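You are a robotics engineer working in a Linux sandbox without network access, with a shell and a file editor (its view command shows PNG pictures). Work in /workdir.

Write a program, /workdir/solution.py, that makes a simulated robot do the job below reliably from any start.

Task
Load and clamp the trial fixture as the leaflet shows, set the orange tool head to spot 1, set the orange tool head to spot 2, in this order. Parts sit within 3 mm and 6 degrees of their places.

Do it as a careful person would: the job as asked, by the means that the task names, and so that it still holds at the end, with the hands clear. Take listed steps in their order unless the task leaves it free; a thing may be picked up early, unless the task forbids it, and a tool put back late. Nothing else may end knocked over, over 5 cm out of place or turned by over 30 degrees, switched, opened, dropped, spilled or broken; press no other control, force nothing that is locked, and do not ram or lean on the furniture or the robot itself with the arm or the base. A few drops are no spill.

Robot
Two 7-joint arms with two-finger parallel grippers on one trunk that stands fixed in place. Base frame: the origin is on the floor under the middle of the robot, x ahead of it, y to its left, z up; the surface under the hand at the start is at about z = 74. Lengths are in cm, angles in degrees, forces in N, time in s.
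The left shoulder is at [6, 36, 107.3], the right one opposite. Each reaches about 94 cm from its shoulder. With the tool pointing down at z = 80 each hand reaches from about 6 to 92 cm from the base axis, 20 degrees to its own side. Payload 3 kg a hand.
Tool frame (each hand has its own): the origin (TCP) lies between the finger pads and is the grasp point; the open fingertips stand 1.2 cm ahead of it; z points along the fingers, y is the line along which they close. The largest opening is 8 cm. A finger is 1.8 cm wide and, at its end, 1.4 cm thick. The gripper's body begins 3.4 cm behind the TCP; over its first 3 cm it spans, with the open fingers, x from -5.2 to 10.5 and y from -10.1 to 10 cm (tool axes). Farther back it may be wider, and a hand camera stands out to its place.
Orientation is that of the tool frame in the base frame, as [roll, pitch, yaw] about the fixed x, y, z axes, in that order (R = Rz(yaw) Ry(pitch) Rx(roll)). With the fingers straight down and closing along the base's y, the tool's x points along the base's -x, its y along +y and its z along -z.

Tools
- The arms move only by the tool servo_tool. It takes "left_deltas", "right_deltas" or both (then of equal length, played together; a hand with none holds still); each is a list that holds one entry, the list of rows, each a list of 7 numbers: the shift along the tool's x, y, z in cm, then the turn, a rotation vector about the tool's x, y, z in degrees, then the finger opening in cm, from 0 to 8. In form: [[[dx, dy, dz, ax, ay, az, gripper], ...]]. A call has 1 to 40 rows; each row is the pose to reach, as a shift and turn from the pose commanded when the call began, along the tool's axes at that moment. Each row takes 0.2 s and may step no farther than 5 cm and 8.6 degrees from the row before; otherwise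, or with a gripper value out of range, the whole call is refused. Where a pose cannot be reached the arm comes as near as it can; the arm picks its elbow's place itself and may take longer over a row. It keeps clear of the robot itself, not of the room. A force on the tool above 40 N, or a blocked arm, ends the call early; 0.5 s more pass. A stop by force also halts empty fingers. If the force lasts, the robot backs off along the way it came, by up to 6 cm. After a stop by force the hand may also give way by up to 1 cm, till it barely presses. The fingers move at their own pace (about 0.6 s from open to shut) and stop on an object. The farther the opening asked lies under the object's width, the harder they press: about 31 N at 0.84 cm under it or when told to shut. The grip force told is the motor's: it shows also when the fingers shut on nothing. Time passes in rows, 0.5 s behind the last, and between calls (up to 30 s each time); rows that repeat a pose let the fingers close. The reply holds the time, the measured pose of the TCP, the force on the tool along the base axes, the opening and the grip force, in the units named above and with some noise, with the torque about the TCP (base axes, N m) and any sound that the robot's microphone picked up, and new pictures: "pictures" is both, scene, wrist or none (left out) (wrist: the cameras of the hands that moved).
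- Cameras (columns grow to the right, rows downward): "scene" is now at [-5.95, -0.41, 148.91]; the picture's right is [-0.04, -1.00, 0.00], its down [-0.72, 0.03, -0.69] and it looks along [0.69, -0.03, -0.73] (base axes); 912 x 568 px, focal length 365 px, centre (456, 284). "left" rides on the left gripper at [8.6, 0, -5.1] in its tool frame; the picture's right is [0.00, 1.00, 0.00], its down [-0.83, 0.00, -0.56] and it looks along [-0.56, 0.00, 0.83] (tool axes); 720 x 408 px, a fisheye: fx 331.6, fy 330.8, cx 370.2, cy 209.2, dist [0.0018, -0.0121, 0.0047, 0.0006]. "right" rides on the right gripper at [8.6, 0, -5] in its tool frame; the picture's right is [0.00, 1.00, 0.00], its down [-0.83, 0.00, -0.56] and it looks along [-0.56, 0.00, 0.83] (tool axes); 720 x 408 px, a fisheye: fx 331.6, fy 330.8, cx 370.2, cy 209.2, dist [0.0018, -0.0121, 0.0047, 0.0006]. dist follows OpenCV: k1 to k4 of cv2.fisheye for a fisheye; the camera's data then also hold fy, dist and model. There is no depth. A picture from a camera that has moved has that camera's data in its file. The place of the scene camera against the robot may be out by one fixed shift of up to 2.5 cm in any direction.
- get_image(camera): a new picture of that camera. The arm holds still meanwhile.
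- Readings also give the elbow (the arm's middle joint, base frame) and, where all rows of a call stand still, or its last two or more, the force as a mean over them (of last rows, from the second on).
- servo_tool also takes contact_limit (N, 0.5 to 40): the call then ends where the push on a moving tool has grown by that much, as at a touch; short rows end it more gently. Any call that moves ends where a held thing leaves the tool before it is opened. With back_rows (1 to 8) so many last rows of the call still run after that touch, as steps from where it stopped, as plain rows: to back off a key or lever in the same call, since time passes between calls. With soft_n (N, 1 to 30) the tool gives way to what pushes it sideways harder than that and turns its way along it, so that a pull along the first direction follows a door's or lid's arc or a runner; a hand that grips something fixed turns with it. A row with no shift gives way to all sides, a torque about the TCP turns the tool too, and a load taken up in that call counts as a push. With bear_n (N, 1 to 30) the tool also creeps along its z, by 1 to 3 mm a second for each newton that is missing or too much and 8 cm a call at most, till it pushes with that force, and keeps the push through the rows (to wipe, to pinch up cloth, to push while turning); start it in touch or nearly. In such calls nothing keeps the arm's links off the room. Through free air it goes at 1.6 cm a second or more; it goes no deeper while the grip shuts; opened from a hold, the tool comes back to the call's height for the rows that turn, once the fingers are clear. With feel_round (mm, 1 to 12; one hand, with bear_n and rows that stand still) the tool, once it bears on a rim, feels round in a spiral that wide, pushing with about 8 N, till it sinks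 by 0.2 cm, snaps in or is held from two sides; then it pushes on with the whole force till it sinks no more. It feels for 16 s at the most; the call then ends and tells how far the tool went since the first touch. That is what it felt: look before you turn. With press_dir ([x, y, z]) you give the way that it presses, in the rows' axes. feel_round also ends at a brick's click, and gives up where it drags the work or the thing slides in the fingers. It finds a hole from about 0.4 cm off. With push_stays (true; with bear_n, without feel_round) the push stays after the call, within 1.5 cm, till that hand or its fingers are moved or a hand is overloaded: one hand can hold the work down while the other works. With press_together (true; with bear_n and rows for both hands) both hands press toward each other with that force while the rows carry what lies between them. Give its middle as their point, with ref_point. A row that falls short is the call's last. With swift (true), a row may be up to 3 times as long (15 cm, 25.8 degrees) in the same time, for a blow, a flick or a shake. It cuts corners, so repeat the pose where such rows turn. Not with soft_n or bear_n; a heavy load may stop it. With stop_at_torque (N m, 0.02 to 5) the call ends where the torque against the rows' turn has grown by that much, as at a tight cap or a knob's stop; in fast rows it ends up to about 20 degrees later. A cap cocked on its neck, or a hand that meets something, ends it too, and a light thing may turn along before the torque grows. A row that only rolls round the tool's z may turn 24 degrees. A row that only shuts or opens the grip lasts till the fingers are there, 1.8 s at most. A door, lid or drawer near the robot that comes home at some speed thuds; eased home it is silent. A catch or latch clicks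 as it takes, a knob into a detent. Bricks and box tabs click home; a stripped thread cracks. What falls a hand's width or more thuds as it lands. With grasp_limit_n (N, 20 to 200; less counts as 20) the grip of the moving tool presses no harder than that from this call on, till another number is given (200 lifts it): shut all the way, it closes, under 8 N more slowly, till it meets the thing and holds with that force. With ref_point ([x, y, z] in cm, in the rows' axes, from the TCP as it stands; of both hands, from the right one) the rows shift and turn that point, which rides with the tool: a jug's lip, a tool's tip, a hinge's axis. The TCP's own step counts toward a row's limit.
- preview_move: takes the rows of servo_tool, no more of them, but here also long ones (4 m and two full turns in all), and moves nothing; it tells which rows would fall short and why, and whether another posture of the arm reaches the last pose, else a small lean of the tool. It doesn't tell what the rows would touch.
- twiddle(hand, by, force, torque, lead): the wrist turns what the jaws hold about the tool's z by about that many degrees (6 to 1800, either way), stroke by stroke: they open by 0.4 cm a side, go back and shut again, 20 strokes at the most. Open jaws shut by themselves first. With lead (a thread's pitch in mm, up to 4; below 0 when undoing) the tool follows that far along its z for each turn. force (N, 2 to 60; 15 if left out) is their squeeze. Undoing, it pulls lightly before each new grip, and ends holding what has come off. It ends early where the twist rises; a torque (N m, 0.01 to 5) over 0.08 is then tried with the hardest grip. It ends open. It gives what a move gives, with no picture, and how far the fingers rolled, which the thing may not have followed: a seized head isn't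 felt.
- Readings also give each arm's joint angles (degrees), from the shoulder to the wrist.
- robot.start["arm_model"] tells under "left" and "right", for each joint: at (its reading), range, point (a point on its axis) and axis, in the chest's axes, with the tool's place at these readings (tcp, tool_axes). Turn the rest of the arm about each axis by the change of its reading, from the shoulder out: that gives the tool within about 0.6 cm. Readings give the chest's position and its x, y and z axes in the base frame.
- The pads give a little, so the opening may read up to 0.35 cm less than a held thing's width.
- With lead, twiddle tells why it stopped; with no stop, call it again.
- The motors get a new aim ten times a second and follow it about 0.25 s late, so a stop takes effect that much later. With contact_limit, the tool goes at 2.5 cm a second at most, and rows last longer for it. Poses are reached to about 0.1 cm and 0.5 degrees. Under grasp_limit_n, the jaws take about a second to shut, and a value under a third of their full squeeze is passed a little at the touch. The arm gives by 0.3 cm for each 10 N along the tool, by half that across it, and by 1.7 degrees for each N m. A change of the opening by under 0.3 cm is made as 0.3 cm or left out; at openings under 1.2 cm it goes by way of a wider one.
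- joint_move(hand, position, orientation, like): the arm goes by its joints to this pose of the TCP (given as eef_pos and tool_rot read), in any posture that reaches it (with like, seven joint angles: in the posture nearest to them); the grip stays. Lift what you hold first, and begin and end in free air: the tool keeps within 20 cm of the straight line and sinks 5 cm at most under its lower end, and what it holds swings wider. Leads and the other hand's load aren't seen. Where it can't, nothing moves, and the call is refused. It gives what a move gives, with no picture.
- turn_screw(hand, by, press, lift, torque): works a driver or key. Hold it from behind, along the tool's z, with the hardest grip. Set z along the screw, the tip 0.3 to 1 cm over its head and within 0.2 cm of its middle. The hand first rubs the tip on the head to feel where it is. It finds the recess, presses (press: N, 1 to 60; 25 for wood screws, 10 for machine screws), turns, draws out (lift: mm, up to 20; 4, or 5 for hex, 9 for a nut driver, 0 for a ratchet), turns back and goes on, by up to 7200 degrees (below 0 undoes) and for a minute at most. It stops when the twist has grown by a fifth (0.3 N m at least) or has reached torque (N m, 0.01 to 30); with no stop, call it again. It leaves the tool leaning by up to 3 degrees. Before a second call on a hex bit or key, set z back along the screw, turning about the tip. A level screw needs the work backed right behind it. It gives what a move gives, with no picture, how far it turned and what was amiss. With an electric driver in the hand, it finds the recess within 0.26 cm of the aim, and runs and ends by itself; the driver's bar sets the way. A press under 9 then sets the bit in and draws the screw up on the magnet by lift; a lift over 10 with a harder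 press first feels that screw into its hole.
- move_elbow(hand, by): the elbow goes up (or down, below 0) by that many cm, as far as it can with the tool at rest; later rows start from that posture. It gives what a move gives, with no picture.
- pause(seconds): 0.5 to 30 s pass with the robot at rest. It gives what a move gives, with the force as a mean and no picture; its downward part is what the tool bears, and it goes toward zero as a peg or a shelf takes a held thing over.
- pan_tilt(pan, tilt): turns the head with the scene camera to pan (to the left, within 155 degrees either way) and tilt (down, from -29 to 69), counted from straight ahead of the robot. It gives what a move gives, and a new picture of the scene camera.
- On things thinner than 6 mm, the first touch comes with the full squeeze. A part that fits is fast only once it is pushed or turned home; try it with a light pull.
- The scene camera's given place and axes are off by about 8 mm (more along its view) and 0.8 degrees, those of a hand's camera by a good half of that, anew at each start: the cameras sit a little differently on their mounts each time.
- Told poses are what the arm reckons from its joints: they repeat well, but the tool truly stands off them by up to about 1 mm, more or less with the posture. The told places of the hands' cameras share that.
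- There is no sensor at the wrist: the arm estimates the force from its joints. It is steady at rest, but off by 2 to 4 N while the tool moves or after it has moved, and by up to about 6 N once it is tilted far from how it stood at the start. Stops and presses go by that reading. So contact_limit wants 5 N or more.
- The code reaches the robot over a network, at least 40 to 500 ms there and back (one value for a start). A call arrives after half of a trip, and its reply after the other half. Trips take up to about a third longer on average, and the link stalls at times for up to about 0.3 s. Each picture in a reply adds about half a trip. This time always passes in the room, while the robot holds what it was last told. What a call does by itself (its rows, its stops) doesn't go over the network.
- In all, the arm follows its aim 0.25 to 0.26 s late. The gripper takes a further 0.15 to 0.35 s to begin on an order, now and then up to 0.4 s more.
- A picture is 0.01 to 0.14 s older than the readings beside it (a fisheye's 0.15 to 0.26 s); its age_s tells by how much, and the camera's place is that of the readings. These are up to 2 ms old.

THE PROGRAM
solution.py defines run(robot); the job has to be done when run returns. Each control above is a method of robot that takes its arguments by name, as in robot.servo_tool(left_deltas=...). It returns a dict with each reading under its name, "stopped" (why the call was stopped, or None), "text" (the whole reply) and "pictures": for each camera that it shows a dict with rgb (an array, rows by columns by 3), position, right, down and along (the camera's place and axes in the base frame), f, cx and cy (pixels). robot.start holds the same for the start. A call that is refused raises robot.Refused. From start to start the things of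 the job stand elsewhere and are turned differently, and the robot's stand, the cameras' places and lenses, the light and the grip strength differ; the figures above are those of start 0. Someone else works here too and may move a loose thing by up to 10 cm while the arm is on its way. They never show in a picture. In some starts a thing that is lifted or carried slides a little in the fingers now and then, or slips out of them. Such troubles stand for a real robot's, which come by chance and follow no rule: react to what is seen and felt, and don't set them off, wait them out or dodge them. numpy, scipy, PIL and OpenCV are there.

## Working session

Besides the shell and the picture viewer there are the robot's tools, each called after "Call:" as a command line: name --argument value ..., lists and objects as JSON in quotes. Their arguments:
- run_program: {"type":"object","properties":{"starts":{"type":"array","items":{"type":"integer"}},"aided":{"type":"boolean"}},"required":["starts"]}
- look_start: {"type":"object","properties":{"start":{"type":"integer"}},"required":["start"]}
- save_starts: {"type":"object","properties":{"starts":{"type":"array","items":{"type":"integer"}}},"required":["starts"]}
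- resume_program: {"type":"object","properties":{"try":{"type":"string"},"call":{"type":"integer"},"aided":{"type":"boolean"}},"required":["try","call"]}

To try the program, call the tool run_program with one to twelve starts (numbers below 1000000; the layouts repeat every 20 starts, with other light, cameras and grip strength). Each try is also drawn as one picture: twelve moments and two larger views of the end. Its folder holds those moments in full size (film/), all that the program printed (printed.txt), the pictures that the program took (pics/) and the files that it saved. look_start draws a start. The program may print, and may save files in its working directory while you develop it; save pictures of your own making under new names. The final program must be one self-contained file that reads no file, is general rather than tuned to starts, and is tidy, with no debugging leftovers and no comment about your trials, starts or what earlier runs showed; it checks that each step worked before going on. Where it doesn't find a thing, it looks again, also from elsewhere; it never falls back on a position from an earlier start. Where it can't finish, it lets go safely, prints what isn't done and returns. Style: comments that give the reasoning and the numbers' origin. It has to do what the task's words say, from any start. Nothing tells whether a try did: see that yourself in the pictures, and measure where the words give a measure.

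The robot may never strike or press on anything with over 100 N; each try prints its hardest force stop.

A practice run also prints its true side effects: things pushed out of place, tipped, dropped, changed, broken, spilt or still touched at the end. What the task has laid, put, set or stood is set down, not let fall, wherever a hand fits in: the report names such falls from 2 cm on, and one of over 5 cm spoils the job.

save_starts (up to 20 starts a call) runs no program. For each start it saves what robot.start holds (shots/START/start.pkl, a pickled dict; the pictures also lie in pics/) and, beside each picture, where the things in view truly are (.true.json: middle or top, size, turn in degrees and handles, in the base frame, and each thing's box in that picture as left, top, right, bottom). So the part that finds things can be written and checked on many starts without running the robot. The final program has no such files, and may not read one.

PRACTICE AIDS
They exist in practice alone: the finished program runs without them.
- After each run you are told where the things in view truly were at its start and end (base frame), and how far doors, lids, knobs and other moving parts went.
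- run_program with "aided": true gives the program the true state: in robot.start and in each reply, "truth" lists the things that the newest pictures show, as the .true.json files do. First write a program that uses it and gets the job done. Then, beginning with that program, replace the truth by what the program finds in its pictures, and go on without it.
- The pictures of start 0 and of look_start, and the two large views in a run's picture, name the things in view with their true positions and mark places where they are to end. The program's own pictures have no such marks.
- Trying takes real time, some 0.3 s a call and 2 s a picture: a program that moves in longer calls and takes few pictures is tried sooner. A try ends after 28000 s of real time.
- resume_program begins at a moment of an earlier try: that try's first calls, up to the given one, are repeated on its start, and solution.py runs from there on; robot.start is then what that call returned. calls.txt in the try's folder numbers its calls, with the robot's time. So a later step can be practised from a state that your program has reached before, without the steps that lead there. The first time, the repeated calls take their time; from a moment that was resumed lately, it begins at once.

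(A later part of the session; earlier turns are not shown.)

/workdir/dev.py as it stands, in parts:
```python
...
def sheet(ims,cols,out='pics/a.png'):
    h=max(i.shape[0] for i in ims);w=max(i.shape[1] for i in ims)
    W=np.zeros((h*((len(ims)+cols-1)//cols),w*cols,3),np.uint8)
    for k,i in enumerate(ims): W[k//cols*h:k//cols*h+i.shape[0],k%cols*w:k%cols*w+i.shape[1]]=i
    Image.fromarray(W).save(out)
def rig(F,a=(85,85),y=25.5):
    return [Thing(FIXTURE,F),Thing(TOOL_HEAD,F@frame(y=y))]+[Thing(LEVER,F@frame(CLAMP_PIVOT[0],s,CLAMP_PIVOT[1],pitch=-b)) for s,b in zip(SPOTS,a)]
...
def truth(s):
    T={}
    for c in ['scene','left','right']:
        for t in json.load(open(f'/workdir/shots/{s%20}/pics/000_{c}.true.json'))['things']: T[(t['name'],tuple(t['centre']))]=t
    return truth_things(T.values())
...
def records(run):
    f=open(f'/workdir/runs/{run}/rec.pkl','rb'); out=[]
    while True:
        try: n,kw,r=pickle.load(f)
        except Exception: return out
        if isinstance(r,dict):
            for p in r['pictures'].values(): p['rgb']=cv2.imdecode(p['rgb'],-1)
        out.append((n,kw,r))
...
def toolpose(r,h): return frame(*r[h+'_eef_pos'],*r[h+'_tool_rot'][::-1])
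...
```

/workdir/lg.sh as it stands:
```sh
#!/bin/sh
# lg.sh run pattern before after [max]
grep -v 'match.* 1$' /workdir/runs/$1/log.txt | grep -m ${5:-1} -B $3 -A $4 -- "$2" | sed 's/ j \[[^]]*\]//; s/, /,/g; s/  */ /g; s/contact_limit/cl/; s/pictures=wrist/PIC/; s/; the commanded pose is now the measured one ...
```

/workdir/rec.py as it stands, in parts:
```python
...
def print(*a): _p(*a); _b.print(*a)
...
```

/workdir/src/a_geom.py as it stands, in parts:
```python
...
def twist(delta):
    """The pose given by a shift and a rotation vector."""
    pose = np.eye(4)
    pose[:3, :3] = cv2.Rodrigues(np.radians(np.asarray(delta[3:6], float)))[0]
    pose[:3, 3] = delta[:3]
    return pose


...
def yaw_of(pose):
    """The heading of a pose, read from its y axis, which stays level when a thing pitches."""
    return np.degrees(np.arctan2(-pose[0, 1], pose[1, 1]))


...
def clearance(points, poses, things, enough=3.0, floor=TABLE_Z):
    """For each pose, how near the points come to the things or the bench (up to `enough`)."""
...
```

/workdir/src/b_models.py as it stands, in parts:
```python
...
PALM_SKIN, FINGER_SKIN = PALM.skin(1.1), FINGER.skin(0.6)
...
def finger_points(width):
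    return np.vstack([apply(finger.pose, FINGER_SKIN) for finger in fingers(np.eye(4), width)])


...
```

Call:
run_program --starts '[81,85,87,88,98,84]'

```text
start 81: the program ran to its end; ended at 607 s after 183 calls; force stops 0; side effects: none; picture: runs/014_start81/film.png
truly, at the start (base frame, cm): locating pin middle [61.7, -31.3, 76.1], turned 110.0 degrees; seat bracket middle [55.5, 62.3, 76.0], turned -60.0 degrees; locating pin middle [43.2, -13.7, 76.1], turned 57.0 degrees; seat bracket middle [46.7, 39.3, 76.0], turned -42.0 degrees; short cross member middle [56.3, -4.7, 74.8], turned 3.0 degrees; black weld nut middle [50.6, -17.2, 77.1], turned -92.0 degrees; black weld nut middle [50.4, -23.2, 77.1], turned -75.0 degrees; black weld nut middle [56.6, -17.4, 77.1], turned -58.0 degrees; black weld nut middle [56.4, -23.4, 77.1], turned -41.0 degrees; orange tool head middle [69.5, 42.5, 84.5], slid to 0.0 (shut 0.0, open 34.5); left toggle clamp middle [53.5, 23.5, 81.8], turned to 85.0 degrees (shut 0.0, open 85.0); right toggle clamp middle [53.5, 10.5, 81.8], turned to 85.0 degrees (shut 0.0, open 85.0); leaflet middle [88.6, 17.1, 87.3], turned -90.0 degrees; grey parts board middle [56.5, -20.4, 75.3], turned -92.0 degrees
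truly, at the end (base frame, cm): locating pin middle [62.0, 4.2, 77.9], turned 169.0 degrees; seat bracket middle [55.5, 62.3, 76.0], turned -60.0 degrees; locating pin middle [62.0, 29.8, 77.9], turned 11.0 degrees; seat bracket middle [46.7, 39.3, 76.0], turned -42.0 degrees; short cross member middle [67.2, 26.4, 78.6], turned -72.0 degrees; black weld nut middle [50.6, -17.2, 77.1], turned -92.0 degrees; black weld nut middle [50.4, -23.2, 77.1], turned -75.0 degrees; black weld nut middle [56.6, -17.4, 77.1], turned -58.0 degrees; black weld nut middle [56.4, -23.4, 77.1], turned -41.0 degrees; orange tool head middle [69.5, 42.5, 84.5], slid to -0.0 (shut 0.0, open 34.5); left toggle clamp middle [53.5, 23.5, 81.8], turned to 85.0 degrees (shut 0.0, open 85.0)
truly, parts that move: orange tool head slides from 0 (shut) to 345 (open) mm: 0 at the start, 0 to 0 on the way, -0 at the end; left toggle clamp turns from 0 (shut) to 85 (open) degrees: 85 at the start, 85 to 85 on the way, 85 at the end; right toggle clamp turns from 0 (shut) to 85 (open) degrees: 85 at the start, 85 to 85 on the way, 85 at the end
load locating pin 1: the left arm stopped short: TEST DROP
load cross member 1: the left arm stopped short: None
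load cross member 1: the left arm stopped short: stopped in row 16 (left hand): the held thing left the tool; the commanded pose is now the measured one
load cross member 1: no cross member is found where a hand can take it
load cross member 1: no cross member is found where a hand can take it
load cross member 1: no cross member is found where a hand can take it
load cross member 1: no cross member is found where a hand can take it
Not done: load cross member 1, load seat bracket 1, load seat bracket 2, load weld nut 1, load weld nut 2, load weld nut 3, load weld nut 4, shut clamp 1, shut clamp 2, set the tool head to spot 1, set the tool head to spot 2

start 85: the program ran to its end; ended at 592 s after 222 calls; force stops 0; side effects: none; picture: runs/014_start85/film.png
truly, at the start (base frame, cm): locating pin middle [37.9, -10.1, 76.1], turned -28.0 degrees; seat bracket middle [36.7, 44.3, 76.0], turned 33.0 degrees; locating pin middle [53.1, -29.5, 76.1], turned -155.0 degrees; seat bracket middle [38.7, 57.3, 76.0], turned -131.0 degrees; short cross member middle [48.3, 0.3, 74.8], turned -10.0 degrees; black weld nut middle [46.5, -10.9, 77.1], turned -92.0 degrees; black weld nut middle [46.4, -16.9, 77.1], turned -75.0 degrees; black weld nut middle [52.5, -11.1, 77.1], turned -58.0 degrees; black weld nut middle [52.4, -17.1, 77.1], turned -41.0 degrees; orange tool head middle [59.5, 47.5, 84.5], slid to 0.0 (shut 0.0, open 34.5); left toggle clamp middle [43.5, 28.5, 81.8], turned to 85.0 degrees (shut 0.0, open 85.0); grey parts board middle [52.5, -14.1, 75.3], turned -92.0 degrees; right toggle clamp middle [43.5, 15.5, 81.8], turned to 85.0 degrees (shut 0.0, open 85.0)
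truly, at the end (base frame, cm): locating pin middle [52.0, 34.8, 77.9], turned -72.0 degrees; seat bracket middle [52.1, 15.5, 80.2], turned -90.0 degrees; locating pin middle [52.0, 9.2, 77.9], turned -96.0 degrees; seat bracket middle [52.0, 28.5, 80.2], turned -90.0 degrees; short cross member middle [52.0, 22.0, 78.8], turned 90.0 degrees; black weld nut middle [52.0, 30.9, 79.0], turned -90.0 degrees; black weld nut middle [52.0, 17.9, 79.0], turned 30.0 degrees; black weld nut middle [52.0, 26.1, 79.0], turned 29.0 degrees; black weld nut middle [52.0, 13.1, 79.0], turned -30.0 degrees; orange tool head middle [59.5, 15.5, 84.5], slid to 31.99 (shut 0.0, open 34.5); left toggle clamp middle [47.1, 28.5, 83.3], turned to -0.0 degrees (shut 0.0, open 85.0)
truly, parts that move: orange tool head slides from 0 (shut) to 345 (open) mm: 0 at the start, 0 to 319.9 on the way, 319.9 at the end; left toggle clamp turns from 0 (shut) to 85 (open) degrees: 85 at the start, -0 to 85 on the way, -0 at the end; right toggle clamp turns from 0 (shut) to 85 (open) degrees: 85 at the start, -0 to 85 on the way, -0 at the end
load seat bracket 1: the left arm stopped short: TEST DROP
The job is done.

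start 87: the program ran to its end; ended at 585 s after 224 calls; force stops 0; side effects: none; picture: runs/014_start87/film.png
truly, at the start (base frame, cm): locating pin middle [51.1, -11.9, 76.1], turned 51.0 degrees; seat bracket middle [44.5, 48.9, 76.0], turned -167.0 degrees; locating pin middle [43.6, -14.1, 76.1], turned -74.0 degrees; seat bracket middle [41.9, 26.5, 76.0], turned -73.0 degrees; short cross member middle [55.6, -5.4, 74.8], turned 2.0 degrees; black weld nut middle [61.7, -18.3, 77.1], turned -92.0 degrees; black weld nut middle [61.5, -24.3, 77.1], turned -75.0 degrees; black weld nut middle [67.7, -18.5, 77.1], turned -58.0 degrees; black weld nut middle [67.5, -24.5, 77.1], turned -41.0 degrees; orange tool head middle [64.5, 42.5, 84.5], slid to 0.0 (shut 0.0, open 34.5); left toggle clamp middle [48.5, 23.5, 81.8], turned to 85.0 degrees (shut 0.0, open 85.0); right toggle clamp middle [48.5, 10.5, 81.8], turned to 85.0 degrees (shut 0.0, open 85.0); grey parts board middle [67.6, -21.5, 75.3], turned -92.0 degrees
truly, at the end (base frame, cm): locating pin middle [57.0, 4.2, 77.9], turned 79.0 degrees; seat bracket middle [57.1, 10.5, 80.2], turned -90.0 degrees; locating pin middle [57.0, 29.8, 77.9], turned -122.0 degrees; seat bracket middle [57.0, 23.5, 80.2], turned -89.0 degrees; short cross member middle [57.0, 16.9, 78.8], turned -90.0 degrees; black weld nut middle [57.1, 25.9, 79.0], turned 30.0 degrees; black weld nut middle [57.0, 12.9, 79.0], turned -90.0 degrees; black weld nut middle [57.0, 8.1, 79.0], turned -90.0 degrees; black weld nut middle [57.0, 21.1, 79.0], turned -30.0 degrees; orange tool head middle [64.5, 10.5, 84.5], slid to 32.02 (shut 0.0, open 34.5); left toggle clamp middle [52.1, 23.5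, 83.3], turned to 0.0 degrees (shut 0.0, open 85.0)
truly, parts that move: orange tool head slides from 0 (shut) to 345 (open) mm: 0 at the start, 0 to 320.8 on the way, 320.2 at the end; left toggle clamp turns from 0 (shut) to 85 (open) degrees: 85 at the start, -0 to 85 on the way, 0 at the end; right toggle clamp turns from 0 (shut) to 85 (open) degrees: 85 at the start, 0 to 85 on the way, 0 at the end
load seat bracket 1: the left arm stopped short: TEST DROP
load weld nut 1: the left arm stopped short: TEST DROP
The job is done.

start 88: the program ran to its end; ended at 597 s after 174 calls; force stops 5, the hardest at 40 N; side effects: none; picture: runs/014_start88/film.png
truly, at the start (base frame, cm): locating pin middle [45.7, 5.2, 76.1], turned -61.0 degrees; seat bracket middle [53.7, 49.1, 76.0], turned -26.0 degrees; locating pin middle [46.9, -37.3, 76.1], turned -22.0 degrees; seat bracket middle [45.8, 29.4, 76.0], turned -74.0 degrees; short cross member middle [64.4, -9.6, 74.8], turned -173.0 degrees; black weld nut middle [55.1, -22.6, 77.1], turned -91.0 degrees; black weld nut middle [55.1, -28.6, 77.1], turned -74.0 degrees; black weld nut middle [61.1, -22.7, 77.1], turned -57.0 degrees; black weld nut middle [61.1, -28.7, 77.1], turned -40.0 degrees; orange tool head middle [69.5, 37.5, 84.5], slid to 0.0 (shut 0.0, open 34.5); left toggle clamp middle [53.5, 18.5, 81.8], turned to 85.0 degrees (shut 0.0, open 85.0); grey parts board middle [61.1, -25.7, 75.3], turned -91.0 degrees; right toggle clamp middle [53.5, 5.5, 81.8], turned to 85.0 degrees (shut 0.0, open 85.0)
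truly, at the end (base frame, cm): locating pin middle [62.0, -0.8, 77.9], turned 34.0 degrees; seat bracket middle [57.3, 34.7, 77.6], turned -55.0 degrees; locating pin middle [62.0, 24.8, 77.9], turned -98.0 degrees; seat bracket middle [45.8, 29.4, 76.0], turned -74.0 degrees; short cross member middle [61.9, 12.0, 78.8], turned -90.0 degrees; black weld nut middle [55.1, -22.6, 77.1], turned -91.0 degrees; black weld nut middle [55.1, -28.6, 77.1], turned -74.0 degrees; black weld nut middle [61.1, -22.7, 77.1], turned -57.0 degrees; black weld nut middle [61.1, -28.7, 77.1], turned -40.0 degrees; orange tool head middle [69.5, 37.5, 84.5], slid to 0.02 (shut 0.0, open 34.5)
truly, parts that move: orange tool head slides from 0 (shut) to 345 (open) mm: 0 at the start, 0 to 0.2 on the way, 0.2 at the end; left toggle clamp turns from 0 (shut) to 85 (open) degrees: 85 at the start, 85 to 85 on the way, 85 at the end; right toggle clamp turns from 0 (shut) to 85 (open) degrees: 85 at the start, 85 to 85 on the way, 85 at the end
load locating pin 1: the left arm stopped short: TEST DROP
load locating pin 1: no locating pin is found where a hand can take it
load seat bracket 1: the left arm stopped short: TEST DROP
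load seat bracket 1: the left arm stopped short: stopped in row 35 (left hand): the force on the tool passed its limit at 40 N (the readings are from after the stop); the commanded pose is now the measured one
load seat bracket 1: the left arm stopped short: stopped in row 12 (left hand): the force on the tool passed its limit at 40 N (the readings are from after the stop); the commanded pose is now the measured one
load seat bracket 1: the left arm stopped short: stopped in row 12 (left hand): the force on the tool passed its limit at 40 N (the readings are from after the stop); the commanded pose is now the measured one
load seat bracket 1: the left arm stopped short: stopped in row 12 (left hand): the force on the tool passed its limit at 40 N (the readings are from after the stop); the commanded pose is now the measured one
load seat bracket 1: the left arm stopped short: stopped in row 12 (left hand): the force on the tool passed its limit at 40 N (the readings are from after the stop); the commanded pose is now the measured one
Not done: load seat bracket 1, load seat bracket 2, load weld nut 1, load weld nut 2, load weld nut 3, load weld nut 4, shut clamp 1, shut clamp 2, set the tool head to spot 1, set the tool head to spot 2

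start 98: the program ran to its end; ended at 1177 s after 382 calls; force stops 0; side effects: none; picture: runs/014_start98/film.png
truly, at the start (base frame, cm): locating pin middle [45.6, -5.8, 76.1], turned -82.0 degrees; seat bracket middle [51.9, 44.5, 76.0], turned 15.0 degrees; locating pin middle [55.9, -13.2, 76.1], turned 167.0 degrees; seat bracket middle [43.5, 25.5, 76.0], turned 95.0 degrees; short cross member middle [60.0, -19.3, 74.8], turned -3.0 degrees; black weld nut middle [54.4, -33.5, 77.1], turned -68.0 degrees; black weld nut middle [56.7, -39.0, 77.1], turned -51.0 degrees; black weld nut middle [59.9, -31.2, 77.1], turned -34.0 degrees; black weld nut middle [62.2, -36.8, 77.1], turned -17.0 degrees; orange tool head middle [64.5, 32.5, 84.5], slid to 0.0 (shut 0.0, open 34.5); left toggle clamp middle [48.5, 13.5, 81.8], turned to 85.0 degrees (shut 0.0, open 85.0); right toggle clamp middle [48.5, 0.5, 81.8], turned to 85.0 degrees (shut 0.0, open 85.0); grey parts board middle [61.1, -34.0, 75.3], turned -68.0 degrees
truly, at the end (base frame, cm): locating pin middle [57.0, -5.8, 77.9], turned 61.0 degrees; seat bracket middle [57.0, 13.5, 80.2], turned -90.0 degrees; locating pin middle [57.0, 19.8, 77.9], turned -148.0 degrees; seat bracket middle [57.1, 0.4, 80.2], turned -90.0 degrees; short cross member middle [57.0, 7.0, 78.8], turned 90.0 degrees; black weld nut middle [57.0, 15.9, 79.0], turned -90.0 degrees; black weld nut middle [57.0, -2.0, 79.0], turned -90.0 degrees; black weld nut middle [57.1, 2.9, 79.0], turned -90.0 degrees; black weld nut middle [57.0, 11.1, 79.0], turned -30.0 degrees; orange tool head middle [64.5, 0.3, 84.5], slid to 32.18 (shut 0.0, open 34.5); grey parts board middle [61.1, -34.0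, 75.3], turned -68.0 degrees
truly, parts that move: orange tool head slides from 0 (shut) to 345 (open) mm: 0 at the start, 0 to 321.8 on the way, 321.8 at the end; left toggle clamp turns from 0 (shut) to 85 (open) degrees: 85 at the start, 0.2 to 85 on the way, 0.2 at the end; right toggle clamp turns from 0 (shut) to 85 (open) degrees: 85 at the start, -0 to 85 on the way, 0 at the end
load locating pin 1: the left arm stopped short: TEST DROP
load locating pin 2: the locating pin did not come between the fingers as it should
load locating pin 2: the right arm stopped short: stopped in row 6 (right hand): the held thing left the tool; the commanded pose is now the measured one
load locating pin 2: the locating pin did not come between the fingers as it should
load seat bracket 1: the seat bracket is no longer where it was
load seat bracket 1: the left arm stopped short: TEST DROP
load weld nut 1: the weld nut is not seen in its seat
load weld nut 2: the right arm stopped short: TEST DROP
load weld nut 2: the weld nut is not seen in its seat
load weld nut 4: the weld nut is not seen in its seat
The job is done.

start 84: the program ran to its end; ended at 1418 s after 375 calls; force stops 0; side effects: none; picture: runs/014_start84/film.png
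truly, at the start (base frame, cm): locating pin middle [45.6, 7.8, 76.1], turned -134.0 degrees; seat bracket middle [47.0, 36.5, 76.0], turned -102.0 degrees; locating pin middle [55.8, -34.9, 76.1], turned 174.0 degrees; seat bracket middle [47.6, 22.3, 76.0], turned -104.0 degrees; short cross member middle [57.2, -12.1, 74.8], turned -173.0 degrees; black weld nut middle [56.8, -25.1, 77.1], turned -103.0 degrees; black weld nut middle [55.4, -30.9, 77.1], turned -86.0 degrees; black weld nut middle [62.6, -26.4, 77.1], turned -69.0 degrees; black weld nut middle [61.3, -32.3, 77.1], turned -52.0 degrees; orange tool head middle [69.5, 37.5, 84.5], slid to 0.0 (shut 0.0, open 34.5); left toggle clamp middle [53.5, 18.5, 81.8], turned to 85.0 degrees (shut 0.0, open 85.0); right toggle clamp middle [53.5, 5.5, 81.8], turned to 85.0 degrees (shut 0.0, open 85.0); grey parts board middle [61.9, -29.4, 75.3], turned -103.0 degrees
truly, at the end (base frame, cm): locating pin middle [62.0, 24.8, 77.9], turned 104.0 degrees; seat bracket middle [62.0, 18.6, 80.2], turned -90.0 degrees; locating pin middle [62.0, -0.8, 77.9], turned -154.0 degrees; seat bracket middle [60.7, 35.8, 77.7], turned 110.0 degrees; short cross member middle [61.9, 11.9, 78.8], turned -90.0 degrees; black weld nut middle [56.8, -25.1, 77.1], turned -103.0 degrees; black weld nut middle [55.4, -30.9, 77.1], turned -86.0 degrees; black weld nut middle [62.6, -26.4, 77.1], turned -69.0 degrees; black weld nut middle [61.3, -32.3, 77.1], turned -52.0 degrees; orange tool head middle [69.5, 37.5, 84.5], slid to -0.0 (shut 0.0, open 34.5)
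truly, parts that move: orange tool head slides from 0 (shut) to 345 (open) mm: 0 at the start, 0 to 0 on the way, -0 at the end; left toggle clamp turns from 0 (shut) to 85 (open) degrees: 85 at the start, 85 to 85 on the way, 85 at the end; right toggle clamp turns from 0 (shut) to 85 (open) degrees: 85 at the start, 85 to 85 on the way, 85 at the end
load locating pin 1: the left arm stopped short: TEST DROP
load seat bracket 1: the left arm stopped short: TEST DROP
load seat bracket 2: the left arm stopped short: stopped in row 9 (left hand): the held thing left the tool; the commanded pose is now the measured one
load seat bracket 2: no seat bracket is found where a hand can take it
load seat bracket 2: no seat bracket is found where a hand can take it
load seat bracket 2: no seat bracket is found where a hand can take it
load seat bracket 2: no seat bracket is found where a hand can take it
load seat bracket 2: no seat bracket is found where a hand can take it
Not done: load seat bracket 2, load weld nut 1, load weld nut 2, load weld nut 3, load weld nut 4, shut clamp 1, shut clamp 2, set the tool head to spot 1, set the tool head to spot 2
```

```bash
cd /workdir && ./lg.sh 014_start81 "stopped short: None" 10 6; echo; ./lg.sh 014_start88 "passed its limit" 14 5
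```

```text
 # 84 232.1 l [62.01,15.73,83.73] [179.9,30.4,89.7] w 5.59 f [-1.1,-0.7,-2.7] 
 # 85 232.9 l [62.05,15.74,83.72] [-180.0,30.6,89.7] w 5.59 f [-1.0,-1.5,-2.7] PIC 
 . hold same [ 0.05 -0.01 0.09 -0.06 0.87 0.07] 0.15 slid [-0.77 0. -1.15 0.05 0. -0.03] 0.71
 . aim [62.02 15.87 78.45] 1.28 0.49
 # 86 234.5 l [61.98,15.92,82.54] [180.0,31.0,90.3] w 5.59 f [-1.3,0.4,4.1] 
 # 87 235.3 l [61.98,15.92,82.54] [180.0,31.0,90.3] w 5.59 f [-1.0,0.5,4.2] PIC 
 . hold same [ 0. -0. 0. -0.1 0.32 0.1 ] 0.02 slid [-0.8 -0.01 0.28 0.05 4.52 0.1 ] 0.56
 . aim [62.01 16.62 78.19] 0.78 4.15
 # 88 236.7 l [61.94,16.5,82.05] [-179.5,35.1,90.4] w 5.59 f [0.0,-4.7,-1.1] 
 # 89 238.0 l [61.96,16.59,81.72] [179.7,35.1,90.1] w 5.58 f [-6.7,-3.8,26.2] 
load cross member 1: the left arm stopped short: None
 . aside 108.2 [84.54 66.29 75.51] 30.0 3.16 3
 # 90 243.4 l [70.49,34.04,95.57] [179.6,34.1,131.6] w 0.68 f [-0.3,0.1,1.9] row 16 the held thing left the tool 
load cross member 1: the left arm stopped short: row 16 the held thing left the tool
 # 91 248.0 l [39.97,56.02,106.01] [-179.9,0.2,-179.9] w 0.0 f [-0.6,-0.3,0.6] 
 # 92 252.5 l [39.97,56.03,106.03] [-180.0,0.2,-179.8] w 0.0 f [0.0,0.9,-0.3] 
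 # 93 257.3 l [70.15,33.89,93.58] [-179.9,-20.2,-161.8] w 8.0 f [1.1,-1.7,0.7] 

 # 160 510.6 l [55.47,50.58,77.55] [179.5,-35.1,154.4] w 1.64 f [-0.4,0.0,0.4] cl=6 
 # 161 512.2 l [55.47,50.58,77.57] [179.6,-35.1,154.3] w 0.23 f [-0.1,0.1,1.0] 
 # 162 513.6 l [55.45,50.6,78.62] [179.5,-35.1,154.4] w 0.23 f [0.4,0.8,-1.8] 
 # 163 518.0 l [62.03,25.83,99.57] [179.8,-35.0,106.2] w 2.23 f [-1.3,1.1,0.0] thud
 # 164 519.6 l [62.02,25.82,99.55] [179.9,-35.0,106.2] w 0.0 f [-1.7,1.2,-0.1] 
 . DROP seat bracket 14
load seat bracket 1: the left arm stopped short: TEST DROP
 # 165 525.4 l [58.97,26.14,93.46] [179.9,-20.1,-120.0] w 7.94 f [-0.9,-1.9,0.3] 
 # 166 526.1 l [58.98,26.13,93.46] [179.9,-20.1,-120.1] w 7.94 f [-1.0,-2.0,0.4] PIC 
 # 167 530.2 l [56.85,28.58,95.07] [179.8,-10.0,149.7] w 7.94 f [-0.2,0.1,-0.6] 
 # 168 531.0 l [56.86,28.58,95.06] [179.8,-10.1,149.7] w 7.94 f [-0.1,0.2,-0.5] PIC 
 . match seat bracket [45.74 29.44 73.92 0. -0. 16.13] 0.75 2 0.6
 . found seat bracket [57.29 34.74 77.51] 35.13 0.0 0.84
 . choose seat bracket 105.56 left [2.08 2. 4.16] [57.8 37.54 79.65] yaw 125.13 tilt 50.0 1.63
 # 169 569.1 l [57.8,37.35,89.5] [179.5,-50.4,-54.8] w 1.57 f [-3.1,-1.3,4.0] row 35 the force on the tool passed its limit at 40 N (the readings are from after the stop) 
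load seat bracket 1: the left arm stopped short: row 35 the force on the tool passed its limit at 40 N (the readings are from after the stop)
 . choose seat bracket 105.56 left [2.08 2. 4.16] [57.8 37.54 79.65] yaw 125.13 tilt 50.0 1.63
 # 170 574.3 l [57.88,37.56,89.59] [179.8,-49.8,-55.0] w 1.55 f [-3.8,-0.1,2.3] row 12 the force on the tool passed its limit at 40 N (the readings are from after the stop) 
load seat bracket 1: the left arm stopped short: row 12 the force on the tool passed its limit at 40 N (the readings are from after the stop)
 . choose seat bracket 105.56 left [2.08 2. 4.16] [57.8 37.54 79.65] yaw 125.13 tilt 50.0 1.63
```

```bash
cd /workdir && ./lg.sh 014_start84 "held thing left" 9 16
```

```text
 # 127 338.8 l [50.04,23.76,86.13] [179.9,18.1,76.4] w 1.63 f [-0.5,-0.9,0.1] 
 # 128 339.6 l [50.04,23.75,86.14] [179.9,18.0,76.4] w 1.63 f [-0.4,-1.0,0.2] PIC 
 . match seat bracket [ 47.54 22.31 73.96 -0. -0. -14.26] 0.81 1 1.2
 # 129 341.5 l [50.04,23.71,81.09] [-179.9,18.1,75.7] w 1.63 f [0.2,-0.2,-0.4] 
 # 130 342.4 l [50.04,23.73,80.98] [-179.9,18.1,75.8] w 1.63 f [0.8,0.1,0.0] PIC 
 . match seat bracket [ 47.58 22.41 73.93 -0. -0. -14.03] 0.8 1 0.4
 # 131 344.6 l [50.1,23.83,78.15] [-179.9,18.1,75.7] w 1.63 f [0.3,-1.2,0.9] cl=6 
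 # 132 346.3 l [50.1,23.83,78.16] [180.0,18.1,75.8] w 0.19 f [0.5,-1.2,0.7] 
 # 133 347.8 l [50.07,23.83,79.19] [-179.9,18.1,75.7] w 0.19 f [-0.5,-0.6,-1.3] 
 # 134 350.4 l [50.03,26.27,92.08] [-180.0,18.0,75.8] w 0.0 f [-0.4,0.3,1.4] row 9 the held thing left the tool 
load seat bracket 2: the left arm stopped short: row 9 the held thing left the tool
 # 135 355.1 l [40.01,56.05,105.98] [179.8,0.0,180.0] w 0.0 f [-1.1,-1.1,0.8] 
 # 136 357.3 l [40.06,56.07,105.94] [180.0,0.3,-179.9] w 0.0 f [-0.9,1.0,0.8] 
 # 137 361.2 l [47.13,24.29,92.84] [179.8,-20.2,160.0] w 7.97 f [0.1,0.4,0.3] 
 # 138 362.1 l [47.13,24.29,92.84] [179.9,-20.1,160.1] w 7.97 f [0.1,0.4,0.5] PIC 
 # 139 366.3 l [48.06,28.02,92.61] [-179.7,-10.3,69.7] w 7.97 f [-0.4,0.0,0.5] 
 # 140 367.2 l [48.06,28.02,92.62] [-179.7,-10.3,69.8] w 7.97 f [-0.4,0.0,0.6] PIC 
 . found seat bracket [60.83 35.92 77.64] 20.13 0.0 0.39
 . found seat bracket [62.17 22.64 80.24] 179.67 0.0 0.31
 # 141 400.4 l [50.66,25.36,92.68] [179.9,-9.8,0.0] w 7.97 f [-0.8,1.1,1.2] 
 # 142 401.3 l [50.66,25.37,92.69] [179.9,-9.8,0.0] w 7.97 f [-0.7,1.1,1.3] PIC 
 . found seat bracket [60.83 35.89 77.63] 19.51 0.0 0.38
 . found seat bracket [61.3 22.64 77.64] -179.87 0.0 0.33
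 # 143 436.1 l [55.86,25.23,102.71] [-180.0,-4.7,119.9] w 7.97 f [-1.1,1.5,0.8] 
 # 144 437.0 l [55.86,25.24,102.71] [180.0,-4.7,119.8] w 7.97 f [-1.0,1.5,0.8] PIC 
 # 145 439.6 l [62.14,12.47,90.97] [-179.9,-9.9,150.1] w 7.97 f [0.4,0.1,1.1] 
```

```bash
cd /workdir && grep -n '# 7[2-9] \|# 8[0-9] \|hold same\|aim\|choose' runs/014_start81/log.txt | sed -n '/choose cross/,$p' | sed 's/ j \[[^]]*\]//; s/, /,/g; s/  */ /g' | head -32 | cut -c1-200; ls runs/014_start81/pics | tail -n +20 | head -20; grep '# 169 \|# 170 ' runs/014_start88/log.txt | cut -c1-150
```

```text
215: . choose cross member 2.77 left [0. 0. 1.45] [56.35 -4.71 75.4 ] yaw 2.99 tilt -0.0 7.0
226: # 72 201.0 l [61.96,16.99,83.43] [179.7,0.2,90.5] w 5.59 f [-0.4,-0.6,-1.3] 
227: # 73 201.7 l [61.98,16.98,83.4] [179.7,0.1,90.2] w 5.59 f [-0.1,0.1,-1.7] pictures=wrist 
228: . hold same [-0.03 -0.01 -0.01 0.02 0.14 0.25] 0.13 slid [0.5 0. 0.23 0. 6.81 0.1 ] 0.39
229: . aim [61.93 16.55 79.85] 0.62 6.72
230: # 74 203.2 l [61.9,16.5,83.8] [180.0,5.9,90.0] w 5.59 f [0.7,1.0,-5.9] 
231: # 75 203.9 l [61.91,16.5,83.8] [180.0,5.9,90.0] w 5.59 f [0.7,1.0,-5.8] pictures=wrist 
232: . hold same [ 0.01 -0.01 0.02 0.02 -0.01 0.17] 0.06 slid [ 0.34 0. -0.07 0. 7.8 0.01] 0.48
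233: . aim [62.04 16.17 79.79] 0.36 8.71
234: # 76 205.5 l [62.0,16.17,83.8] [180.0,14.7,90.3] w 5.59 f [1.3,1.5,-3.1] 
235: # 77 206.3 l [62.0,16.18,83.8] [180.0,14.7,90.3] w 5.59 f [1.3,1.5,-2.9] pictures=wrist 
236: . hold same [ 0. 0. -0.01 -0.02 0.2 -0.23] 0.09 slid [ 0.33 -0.01 -0.12 -0.03 8.18 -0.03] 0.47
237: . aim [62.1 15.73 79.79] 0.46 8.1
238: # 78 207.9 l [62.12,15.69,83.87] [179.7,23.0,89.9] w 5.59 f [-0.9,0.3,-2.6] 
239: # 79 209.2 l [62.08,15.82,82.41] [-179.8,23.5,90.1] w 5.6 f [-1.6,1.6,4.6] 
240: # 80 211.1 l [62.12,15.96,81.59] [-179.9,22.5,90.2] w 5.59 f [-0.4,2.7,0.5] contact_limit=6 stopped in row 6 (left hand): the force on the tool changed by as much as was asked; the commanded pose
241: # 81 228.2 l [61.79,16.01,81.49] [-179.6,22.8,88.9] w 5.59 f [-1.7,6.0,6.8] bear_n=10 feel_round=3 
243: # 82 229.8 l [61.69,15.75,83.48] [-179.5,22.5,89.0] w 5.59 f [-2.3,0.4,-1.9] 
244: # 83 230.5 l [61.72,15.75,83.56] [-179.3,22.9,89.1] w 5.59 f [-1.7,0.5,-2.5] pictures=wrist 
245: . hold same [-0.03 0.01 -0.06 -0.04 -0.36 0.07] 0.09 slid [ 0.02 -0. 0. -0.03 7.84 0.07] 0.47
246: . aim [61.99 15.77 79.74] 0.32 7.87
247: # 84 232.1 l [62.01,15.73,83.73] [179.9,30.4,89.7] w 5.59 f [-1.1,-0.7,-2.7] 
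248: # 85 232.9 l [62.05,15.74,83.72] [-180.0,30.6,89.7] w 5.59 f [-1.0,-1.5,-2.7] pictures=wrist 
249: . hold same [ 0.05 -0.01 0.09 -0.06 0.87 0.07] 0.15 slid [-0.77 0. -1.15 0.05 0. -0.03] 0.71
250: . aim [62.02 15.87 78.45] 1.28 0.49
251: # 86 234.5 l [61.98,15.92,82.54] [180.0,31.0,90.3] w 5.59 f [-1.3,0.4,4.1] 
252: # 87 235.3 l [61.98,15.92,82.54] [180.0,31.0,90.3] w 5.59 f [-1.0,0.5,4.2] pictures=wrist 
253: . hold same [ 0. -0. 0. -0.1 0.32 0.1 ] 0.02 slid [-0.8 -0.01 0.28 0.05 4.52 0.1 ] 0.56
254: . aim [62.01 16.62 78.19] 0.78 4.15
255: # 88 236.7 l [61.94,16.5,82.05] [-179.5,35.1,90.4] w 5.59 f [0.0,-4.7,-1.1] 
256: # 89 238.0 l [61.96,16.59,81.72] [179.7,35.1,90.1] w 5.58 f [-6.7,-3.8,26.2] 
020_left.png
024_right.json
024_right.png
028_right.json
028_right.png
033_right.json
033_right.png
037_right.json
037_right.png
042_right.json
042_right.png
046_right.json
046_right.png
049_right.json
049_right.png
053_left.json
053_left.png
056_left.json
056_left.png
066_left.json
   # 169 569.1 l [57.8, 37.35, 89.5] [179.5, -50.4, -54.8] w 1.57 f [-3.1, -1.3, 4.0] j [-19, 12, 8, 138, 84, 44, 42] stopped in row 35 (left hand): t
   # 170 574.3 l [57.88, 37.56, 89.59] [179.8, -49.8, -55.0] w 1.55 f [-3.8, -0.1, 2.3] j [-18, 12, 8, 138, 84, 43, 42] stopped in row 12 (left hand):
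```

```bash
cd /workdir && cat mont.py; cat rp.py | head -70
```

```text
import sys
from PIL import Image, ImageDraw
# usage: mont.py out cols scale rot files...
out,cols,sc,rot=sys.argv[1],int(sys.argv[2]),float(sys.argv[3]),int(sys.argv[4])
ims=[]
for f in sys.argv[5:]:
    crop=None
    if ':' in f: f,c=f.split(':'); crop=tuple(map(int,c.split(',')))
    im=Image.open(f).convert('RGB')
    if crop: im=im.crop(crop)
    im=im.rotate(rot,expand=True); im=im.resize((int(im.width*sc),int(im.height*sc)),Image.BICUBIC)
    ImageDraw.Draw(im).text((3,3),'/'.join(f.split('/')[-3:]),fill=(0,255,255))
    ims.append(im)
w=max(i.width for i in ims);h=max(i.height for i in ims)
W=Image.new('RGB',(w*cols,h*((len(ims)+cols-1)//cols)))
for k,im in enumerate(ims): W.paste(im,((k%cols)*w,(k//cols)*h))
W.save(out)
"""Collect (event, kind, pose, picture index, eye, ...) from a run by replaying its own solution.py"""
from dev import *
def events(run):
    f=f'/workdir/runs/{run}/ev.pkl'
    if os.path.exists(f): return pickle.load(open(f,'rb'))
    src=open(f'/workdir/runs/{run}/solution.py').read().split('# ---- development recorder')[0]; G={}; exec(src,G)
    rb=Replay(run); ev=[]
    def hook(*a):
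        L=sys._getframe(1).f_locals; job=L['self']; up=sys._getframe(2).f_code.co_name
        e=dict(what=a[0],up=up,n=rb.n,origin=job.origin,eyes={h.name:h.eye for h in job.hands},clamps=dict(job.clamps),head=job.head,
               loose=[(p.kind.name,p.pose) for p in job.loose],loaded=[(p.kind.name,p.pose) for p in job.loaded])
        if a[0]=='match':
            if up not in('pick','check_seat'): return
            e.update(kind=L['kind'].name,pose=L['pose'])
        elif a[0]=='hold same': e.update(kind=L['part'].kind.name,pose=L['same'],hold=L['hand'].hold)
        ev.append(e)
    G['dbg']=hook; G['print']=lambda *a:None
    try: G['run'](rb)
    except (AssertionError,IndexError) as e: print('diverged',run,e)
    pickle.dump(ev,open(f,'wb')); return ev
KN={k.name:k for k in (PINS,MEMBERS,BRACKETS,NUTS,BOARDS,LEAFLETS)}
_R={}
def evview(run,e,n=None):
    if run not in _R: _R[run]=records(run)
    name,kw,r=_R[run][n or e['n']]; h='left' if 'left_deltas' in kw else 'right'; T=toolpose(r,h)
    v=View(r['pictures'][h],T@e['eyes'][h],fingers(T,r[h+'_grip_width'])); v.tool=T; v.hand=h; v.width=r[h+'_grip_width']; return v
def evthings(e):
    return rig(e['origin'],list(e['clamps'].values()),e['head'])+[Part(KN[k],p) for k,p in e['loose']+e['loaded'] if not('pose' in e and k==e['kind'] and norm(p[:3,3]-e['pose'][:3,3])<1.5)]
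if __name__=='__main__':
    for r in sys.argv[1:]: print(r,len(events(r)))
def surveyed(run):
    """a Job with the run's overview pictures, using the current code"""
    R=records(run)
    class Rb: start=R[0][2]
    job=Job(Rb); Q=[r for n,kw,r in R if kw.get('pictures')]
    def look(hand,*a):
        hand.read(Q.pop(0)); return View(hand.reply["pictures"][hand.name], hand.pose @ hand.eye, fingers(hand.pose, hand.width))
    job.look=look; job.take_stock=lambda *a:None; job.prepare(); del job.take_stock
    return job
QUIET.add('calib')
```

```bash
cd /workdir && sed -n 215,226p runs/014_start81/log.txt | sed 's/ j \[[^]]*\]//; s/, /,/g; s/  */ /g' | cut -c1-170; ls runs/014_start81/pics | grep png | sed -n 18,30p | tr '\n' ' '; python mont.py pics/a.png 2 1 180 runs/014_start81/pics/068_left.png runs/014_start81/pics/073_left.png runs/014_start81/pics/075_left.png runs/014_start81/pics/085_left.png
```

```text
 . choose cross member 2.77 left [0. 0. 1.45] [56.35 -4.71 75.4 ] yaw 2.99 tilt -0.0 7.0
 # 64 180.2 r [40.28,-56.14,105.95] [179.8,0.0,-179.6] w 2.52 f [0.2,-0.4,-0.7] 
 # 65 185.8 l [56.55,-4.69,83.41] [180.0,0.0,-176.9] w 6.96 f [-0.6,-0.3,0.5] 
 # 66 186.6 l [56.56,-4.69,83.43] [180.0,0.0,-176.9] w 6.96 f [-0.5,-0.4,0.5] pictures=wrist 
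 . match cross member [56.43 -4.71 73.98 -0. -0. 92.94] 0.7 1 1.2
 # 67 188.2 l [56.35,-4.67,78.4] [180.0,0.0,-176.9] w 6.96 f [-0.4,-0.4,-0.9] 
 # 68 189.0 l [56.35,-4.66,78.4] [180.0,0.0,-176.9] w 6.96 f [-0.3,-0.5,-0.8] pictures=wrist 
 . match cross member [56.52 -4.78 74. -0. -0. 92.91] 0.45 1 0.4
 # 69 191.1 l [56.54,-4.75,75.45] [180.0,0.0,-177.3] w 6.96 f [-1.6,-0.1,0.2] contact_limit=6 
 # 70 193.1 l [56.54,-4.74,75.46] [180.0,0.0,-177.3] w 5.6 f [-1.1,-0.5,0.2] 
 # 71 194.5 l [56.53,-4.77,76.55] [179.9,-0.4,-177.3] w 5.59 f [-1.1,0.7,-5.4] 
 # 72 201.0 l [61.96,16.99,83.43] [179.7,0.2,90.5] w 5.59 f [-0.4,-0.6,-1.3] 
053_left.png 056_left.png 066_left.png 070_right.png 072_right.png 078_right.png 084_right.png 088_left.png 090_left.png 096_left.png 098_left.png 100_left.png 107_left.png Traceback (most recent call last):
  File "/workdir/mont.py", line 9, in <module>
    im=Image.open(f).convert('RGB')
       ~~~~~~~~~~^^^
    fp = builtins.open(filename, "rb")
FileNotFoundError: [Errno 2] No such file or directory: 'runs/014_start81/pics/068_left.png'
```

```bash
cd /workdir && cat > show.py <<'EOF'
from dev import *
run=sys.argv[1]; R=records(run); ims=[]
for n in map(int,sys.argv[2:]):
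    p=list(R[n][2]['pictures'].values())[0]; im=np.ascontiguousarray(np.clip(p['rgb'][::-1,::-1]*1.25,0,255).astype(np.uint8)); cv2.putText(im,str(n),(4,16),0,.6,(0,255,255),2); ims.append(im)
sheet(ims,2)
EOF
python show.py 014_start81 66 68 73 85
```

```text
(no output)
```

View /workdir/pics/a.png

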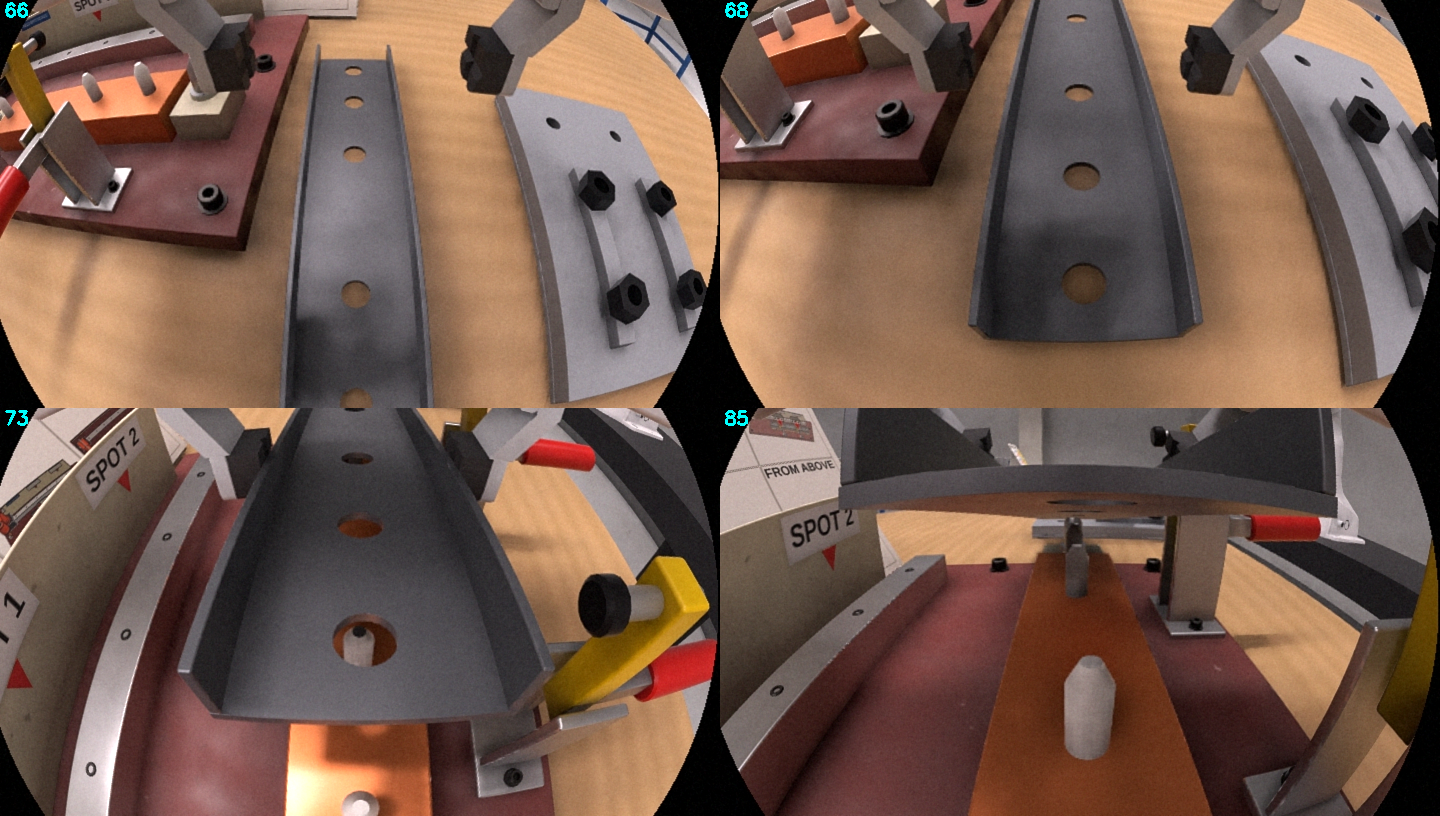

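```bash
cd /workdir && cat > /tmp/a.py <<'EOF'
from dev import *
R=records('014_start88'); F=truth(88)['F']; th=rig(F)
pts=np.vstack([PALM_SKIN,finger_points(1.63)])
for n in (170,):
    T=toolpose(R[n-1][2],'left'); P=[T@twist(r) for r in R[n][1]['left_deltas'][0]]
    for k,p in enumerate(P,1): print(k,p[:3,3],round(yaw_of(p)),[clearance(pts,[p],[t]).round(1)[0] for t in th])
    print(R[n][2]['text'][:300])
EOF
PYTHONPATH=. python /tmp/a.py; ls runs/014_start88/film
```

```text
00_0s.png
01_24s.png
02_51s.png
03_71s.png
04_92s.png
05_129s.png
06_215s.png
07_262s.png
08_334s.png
09_394s.png
10_501s.png
11_597s.pngTraceback (most recent call last):
  File "/tmp/a.py", line 1, in <module>
    from dev import *
  File "/workdir/dev.py", line 3, in <module>
    for _f in sorted(glob.glob('/workdir/src/[a-y]_*.py')): exec(compile(open(_f).read(),_f,'exec'))
                                                            ~~~~^^^^^^^^^^^^^^^^^^^^^^^^^^^^^^^^^^^^
  File "/workdir/src/a_geom.py", line 16, in <module>
    import cv2
ModuleNotFoundError: No module named 'cv2'
```

```bash
cd /workdir && cp /tmp/a.py ta.py && python ta.py
```

```text
1 [56.8  37.35 89.5 ] 125 [np.float64(3.0), np.float64(1.0), np.float64(3.0), np.float64(3.0)]
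2 [56.8  37.35 89.5 ] 125 [np.float64(3.0), np.float64(1.0), np.float64(3.0), np.float64(3.0)]
3 [56.8  37.35 91.25] 125 [np.float64(3.0), np.float64(1.7), np.float64(3.0), np.float64(3.0)]
4 [56.8  37.35 94.75] 125 [np.float64(3.0), np.float64(1.8), np.float64(3.0), np.float64(3.0)]
5 [56.8  37.35 96.5 ] 125 [np.float64(3.0), np.float64(2.4), np.float64(3.0), np.float64(3.0)]
6 [56.8  37.35 96.5 ] 125 [np.float64(3.0), np.float64(2.4), np.float64(3.0), np.float64(3.0)]
7 [57.8  37.54 96.5 ] 125 [np.float64(3.0), np.float64(2.1), np.float64(3.0), np.float64(3.0)]
8 [57.8  37.54 96.5 ] 125 [np.float64(3.0), np.float64(2.1), np.float64(3.0), np.float64(3.0)]
9 [57.8  37.54 94.29] 125 [np.float64(3.0), np.float64(1.0), np.float64(3.0), np.float64(3.0)]
10 [57.8  37.54 89.86] 125 [np.float64(3.0), np.float64(0.4), np.float64(3.0), np.float64(3.0)]
11 [57.8  37.54 87.65] 125 [np.float64(3.0), np.float64(0.0), np.float64(3.0), np.float64(3.0)]
12 [57.8  37.54 87.65] 125 [np.float64(3.0), np.float64(0.0), np.float64(3.0), np.float64(3.0)]
time: 574.3
left_eef_pos: [57.88, 37.56, 89.59]
left_tool_rot: [179.8, -49.8, -55.0]
left_contact_force: [-3.8, -0.1, 2.3]
left_ft_torque: [0.17, 0.03, 0.4]
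left_grip_width: 1.55
left_grasp_force: 0.0
left_joint angles: [-18.5, 11.5, 7.9, 137.7, 83.8, 43.1, 42.3]
left_elbow: [20.0, 39.49, 136.61]
ri
```

View /workdir/runs/014_start88/film/11_597s.png

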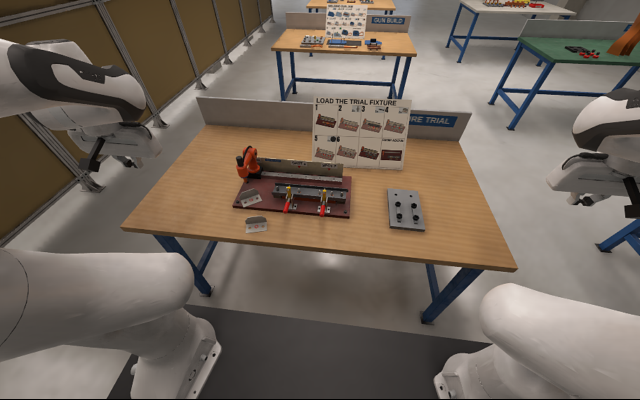

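```bash
cd /workdir && for r in runs/008* runs/009* runs/010*; do echo "$r: $(grep -v '^ ' $r/log.txt | grep -v 'TEST DROP\|job is done\|is found\|passed its' | sed 's/; the commanded.*//; s/the [a-z]* arm stopped short: stopped in//; s/(.* hand)://' | uniq | head -6 | tr '\n' '|' | cut -c1-330)"; done; cat runs/00[89]*/log.txt runs/014*/log.txt | awk '/choose/{k=$4} /hold same/{n=split($0,a,"]"); s=a[2]+0; t=a[3]+0; m=s>t?s:t; v[k]=v[k]" "m} END{for(k in v) print k, v[k]}' | python -c "
import sys,numpy as np
for l in sys.stdin:
    w=l.split(); x=np.sort(np.array(w[1:],float)); print(w[0],len(x),x[:8],np.median(x))"
```

```text
runs/008_start20: 
runs/008_start22: load seat bracket 2: the seat bracket did not come between the fingers as it should|load weld nut 4:  row 4  the held thing left the tool|
runs/008_start31: load seat bracket 2: the seat bracket did not come between the fingers as it should|Not done: load seat bracket 2, load weld nut 1, load weld nut 2, load weld nut 3, load weld nut 4, shut clamp 1, shut clamp 2, set the tool head to spot 1, set the tool head to spot 2|
runs/008_start37: 
runs/009_start43: 
runs/009_start44: load weld nut 1:  row 17  the held thing left the tool|load weld nut 2:  row 4  the held thing left the tool|
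runs/009_start46: 
runs/009_start49: 
runs/009_start50: load seat bracket 2: the right arm stopped short: None|
runs/009_start51: 
runs/009_start52: 
runs/009_start53: 
runs/009_start54: load locating pin 1:  row 16  the held thing left the tool|
runs/009_start55: 
runs/009_start56: 
runs/009_start59: Not done: load seat bracket 2, load weld nut 1, load weld nut 2, load weld nut 3, load weld nut 4, shut clamp 1, shut clamp 2, set the tool head to spot 1, set the tool head to spot 2|
runs/010_start61: 
runs/010_start63: 
runs/010_start65: 
runs/010_start67: 
runs/010_start68: 
runs/010_start70: 
runs/010_start76: setback  row 6  the held thing left the tool|setback the cross member has slipped out|setback no grasp takes the weld nut to its seat|setback  row 9  the held thing left the tool|setback no grasp takes the weld nut to its seat|setback  row 4  the held thing left the tool|
runs/010_start78: 
member 28 [0.39 0.47 0.47 0.48 0.56 0.57 0.6  0.65] 0.755
nut 72 [0.35 0.35 0.36 0.38 0.39 0.39 0.39 0.39] 0.485
pin 46 [0.25 0.27 0.29 0.32 0.32 0.32 0.32 0.33] 0.46
bracket 35 [0.74 0.76 0.77 0.77 0.78 0.79 0.79 0.79] 0.82
```

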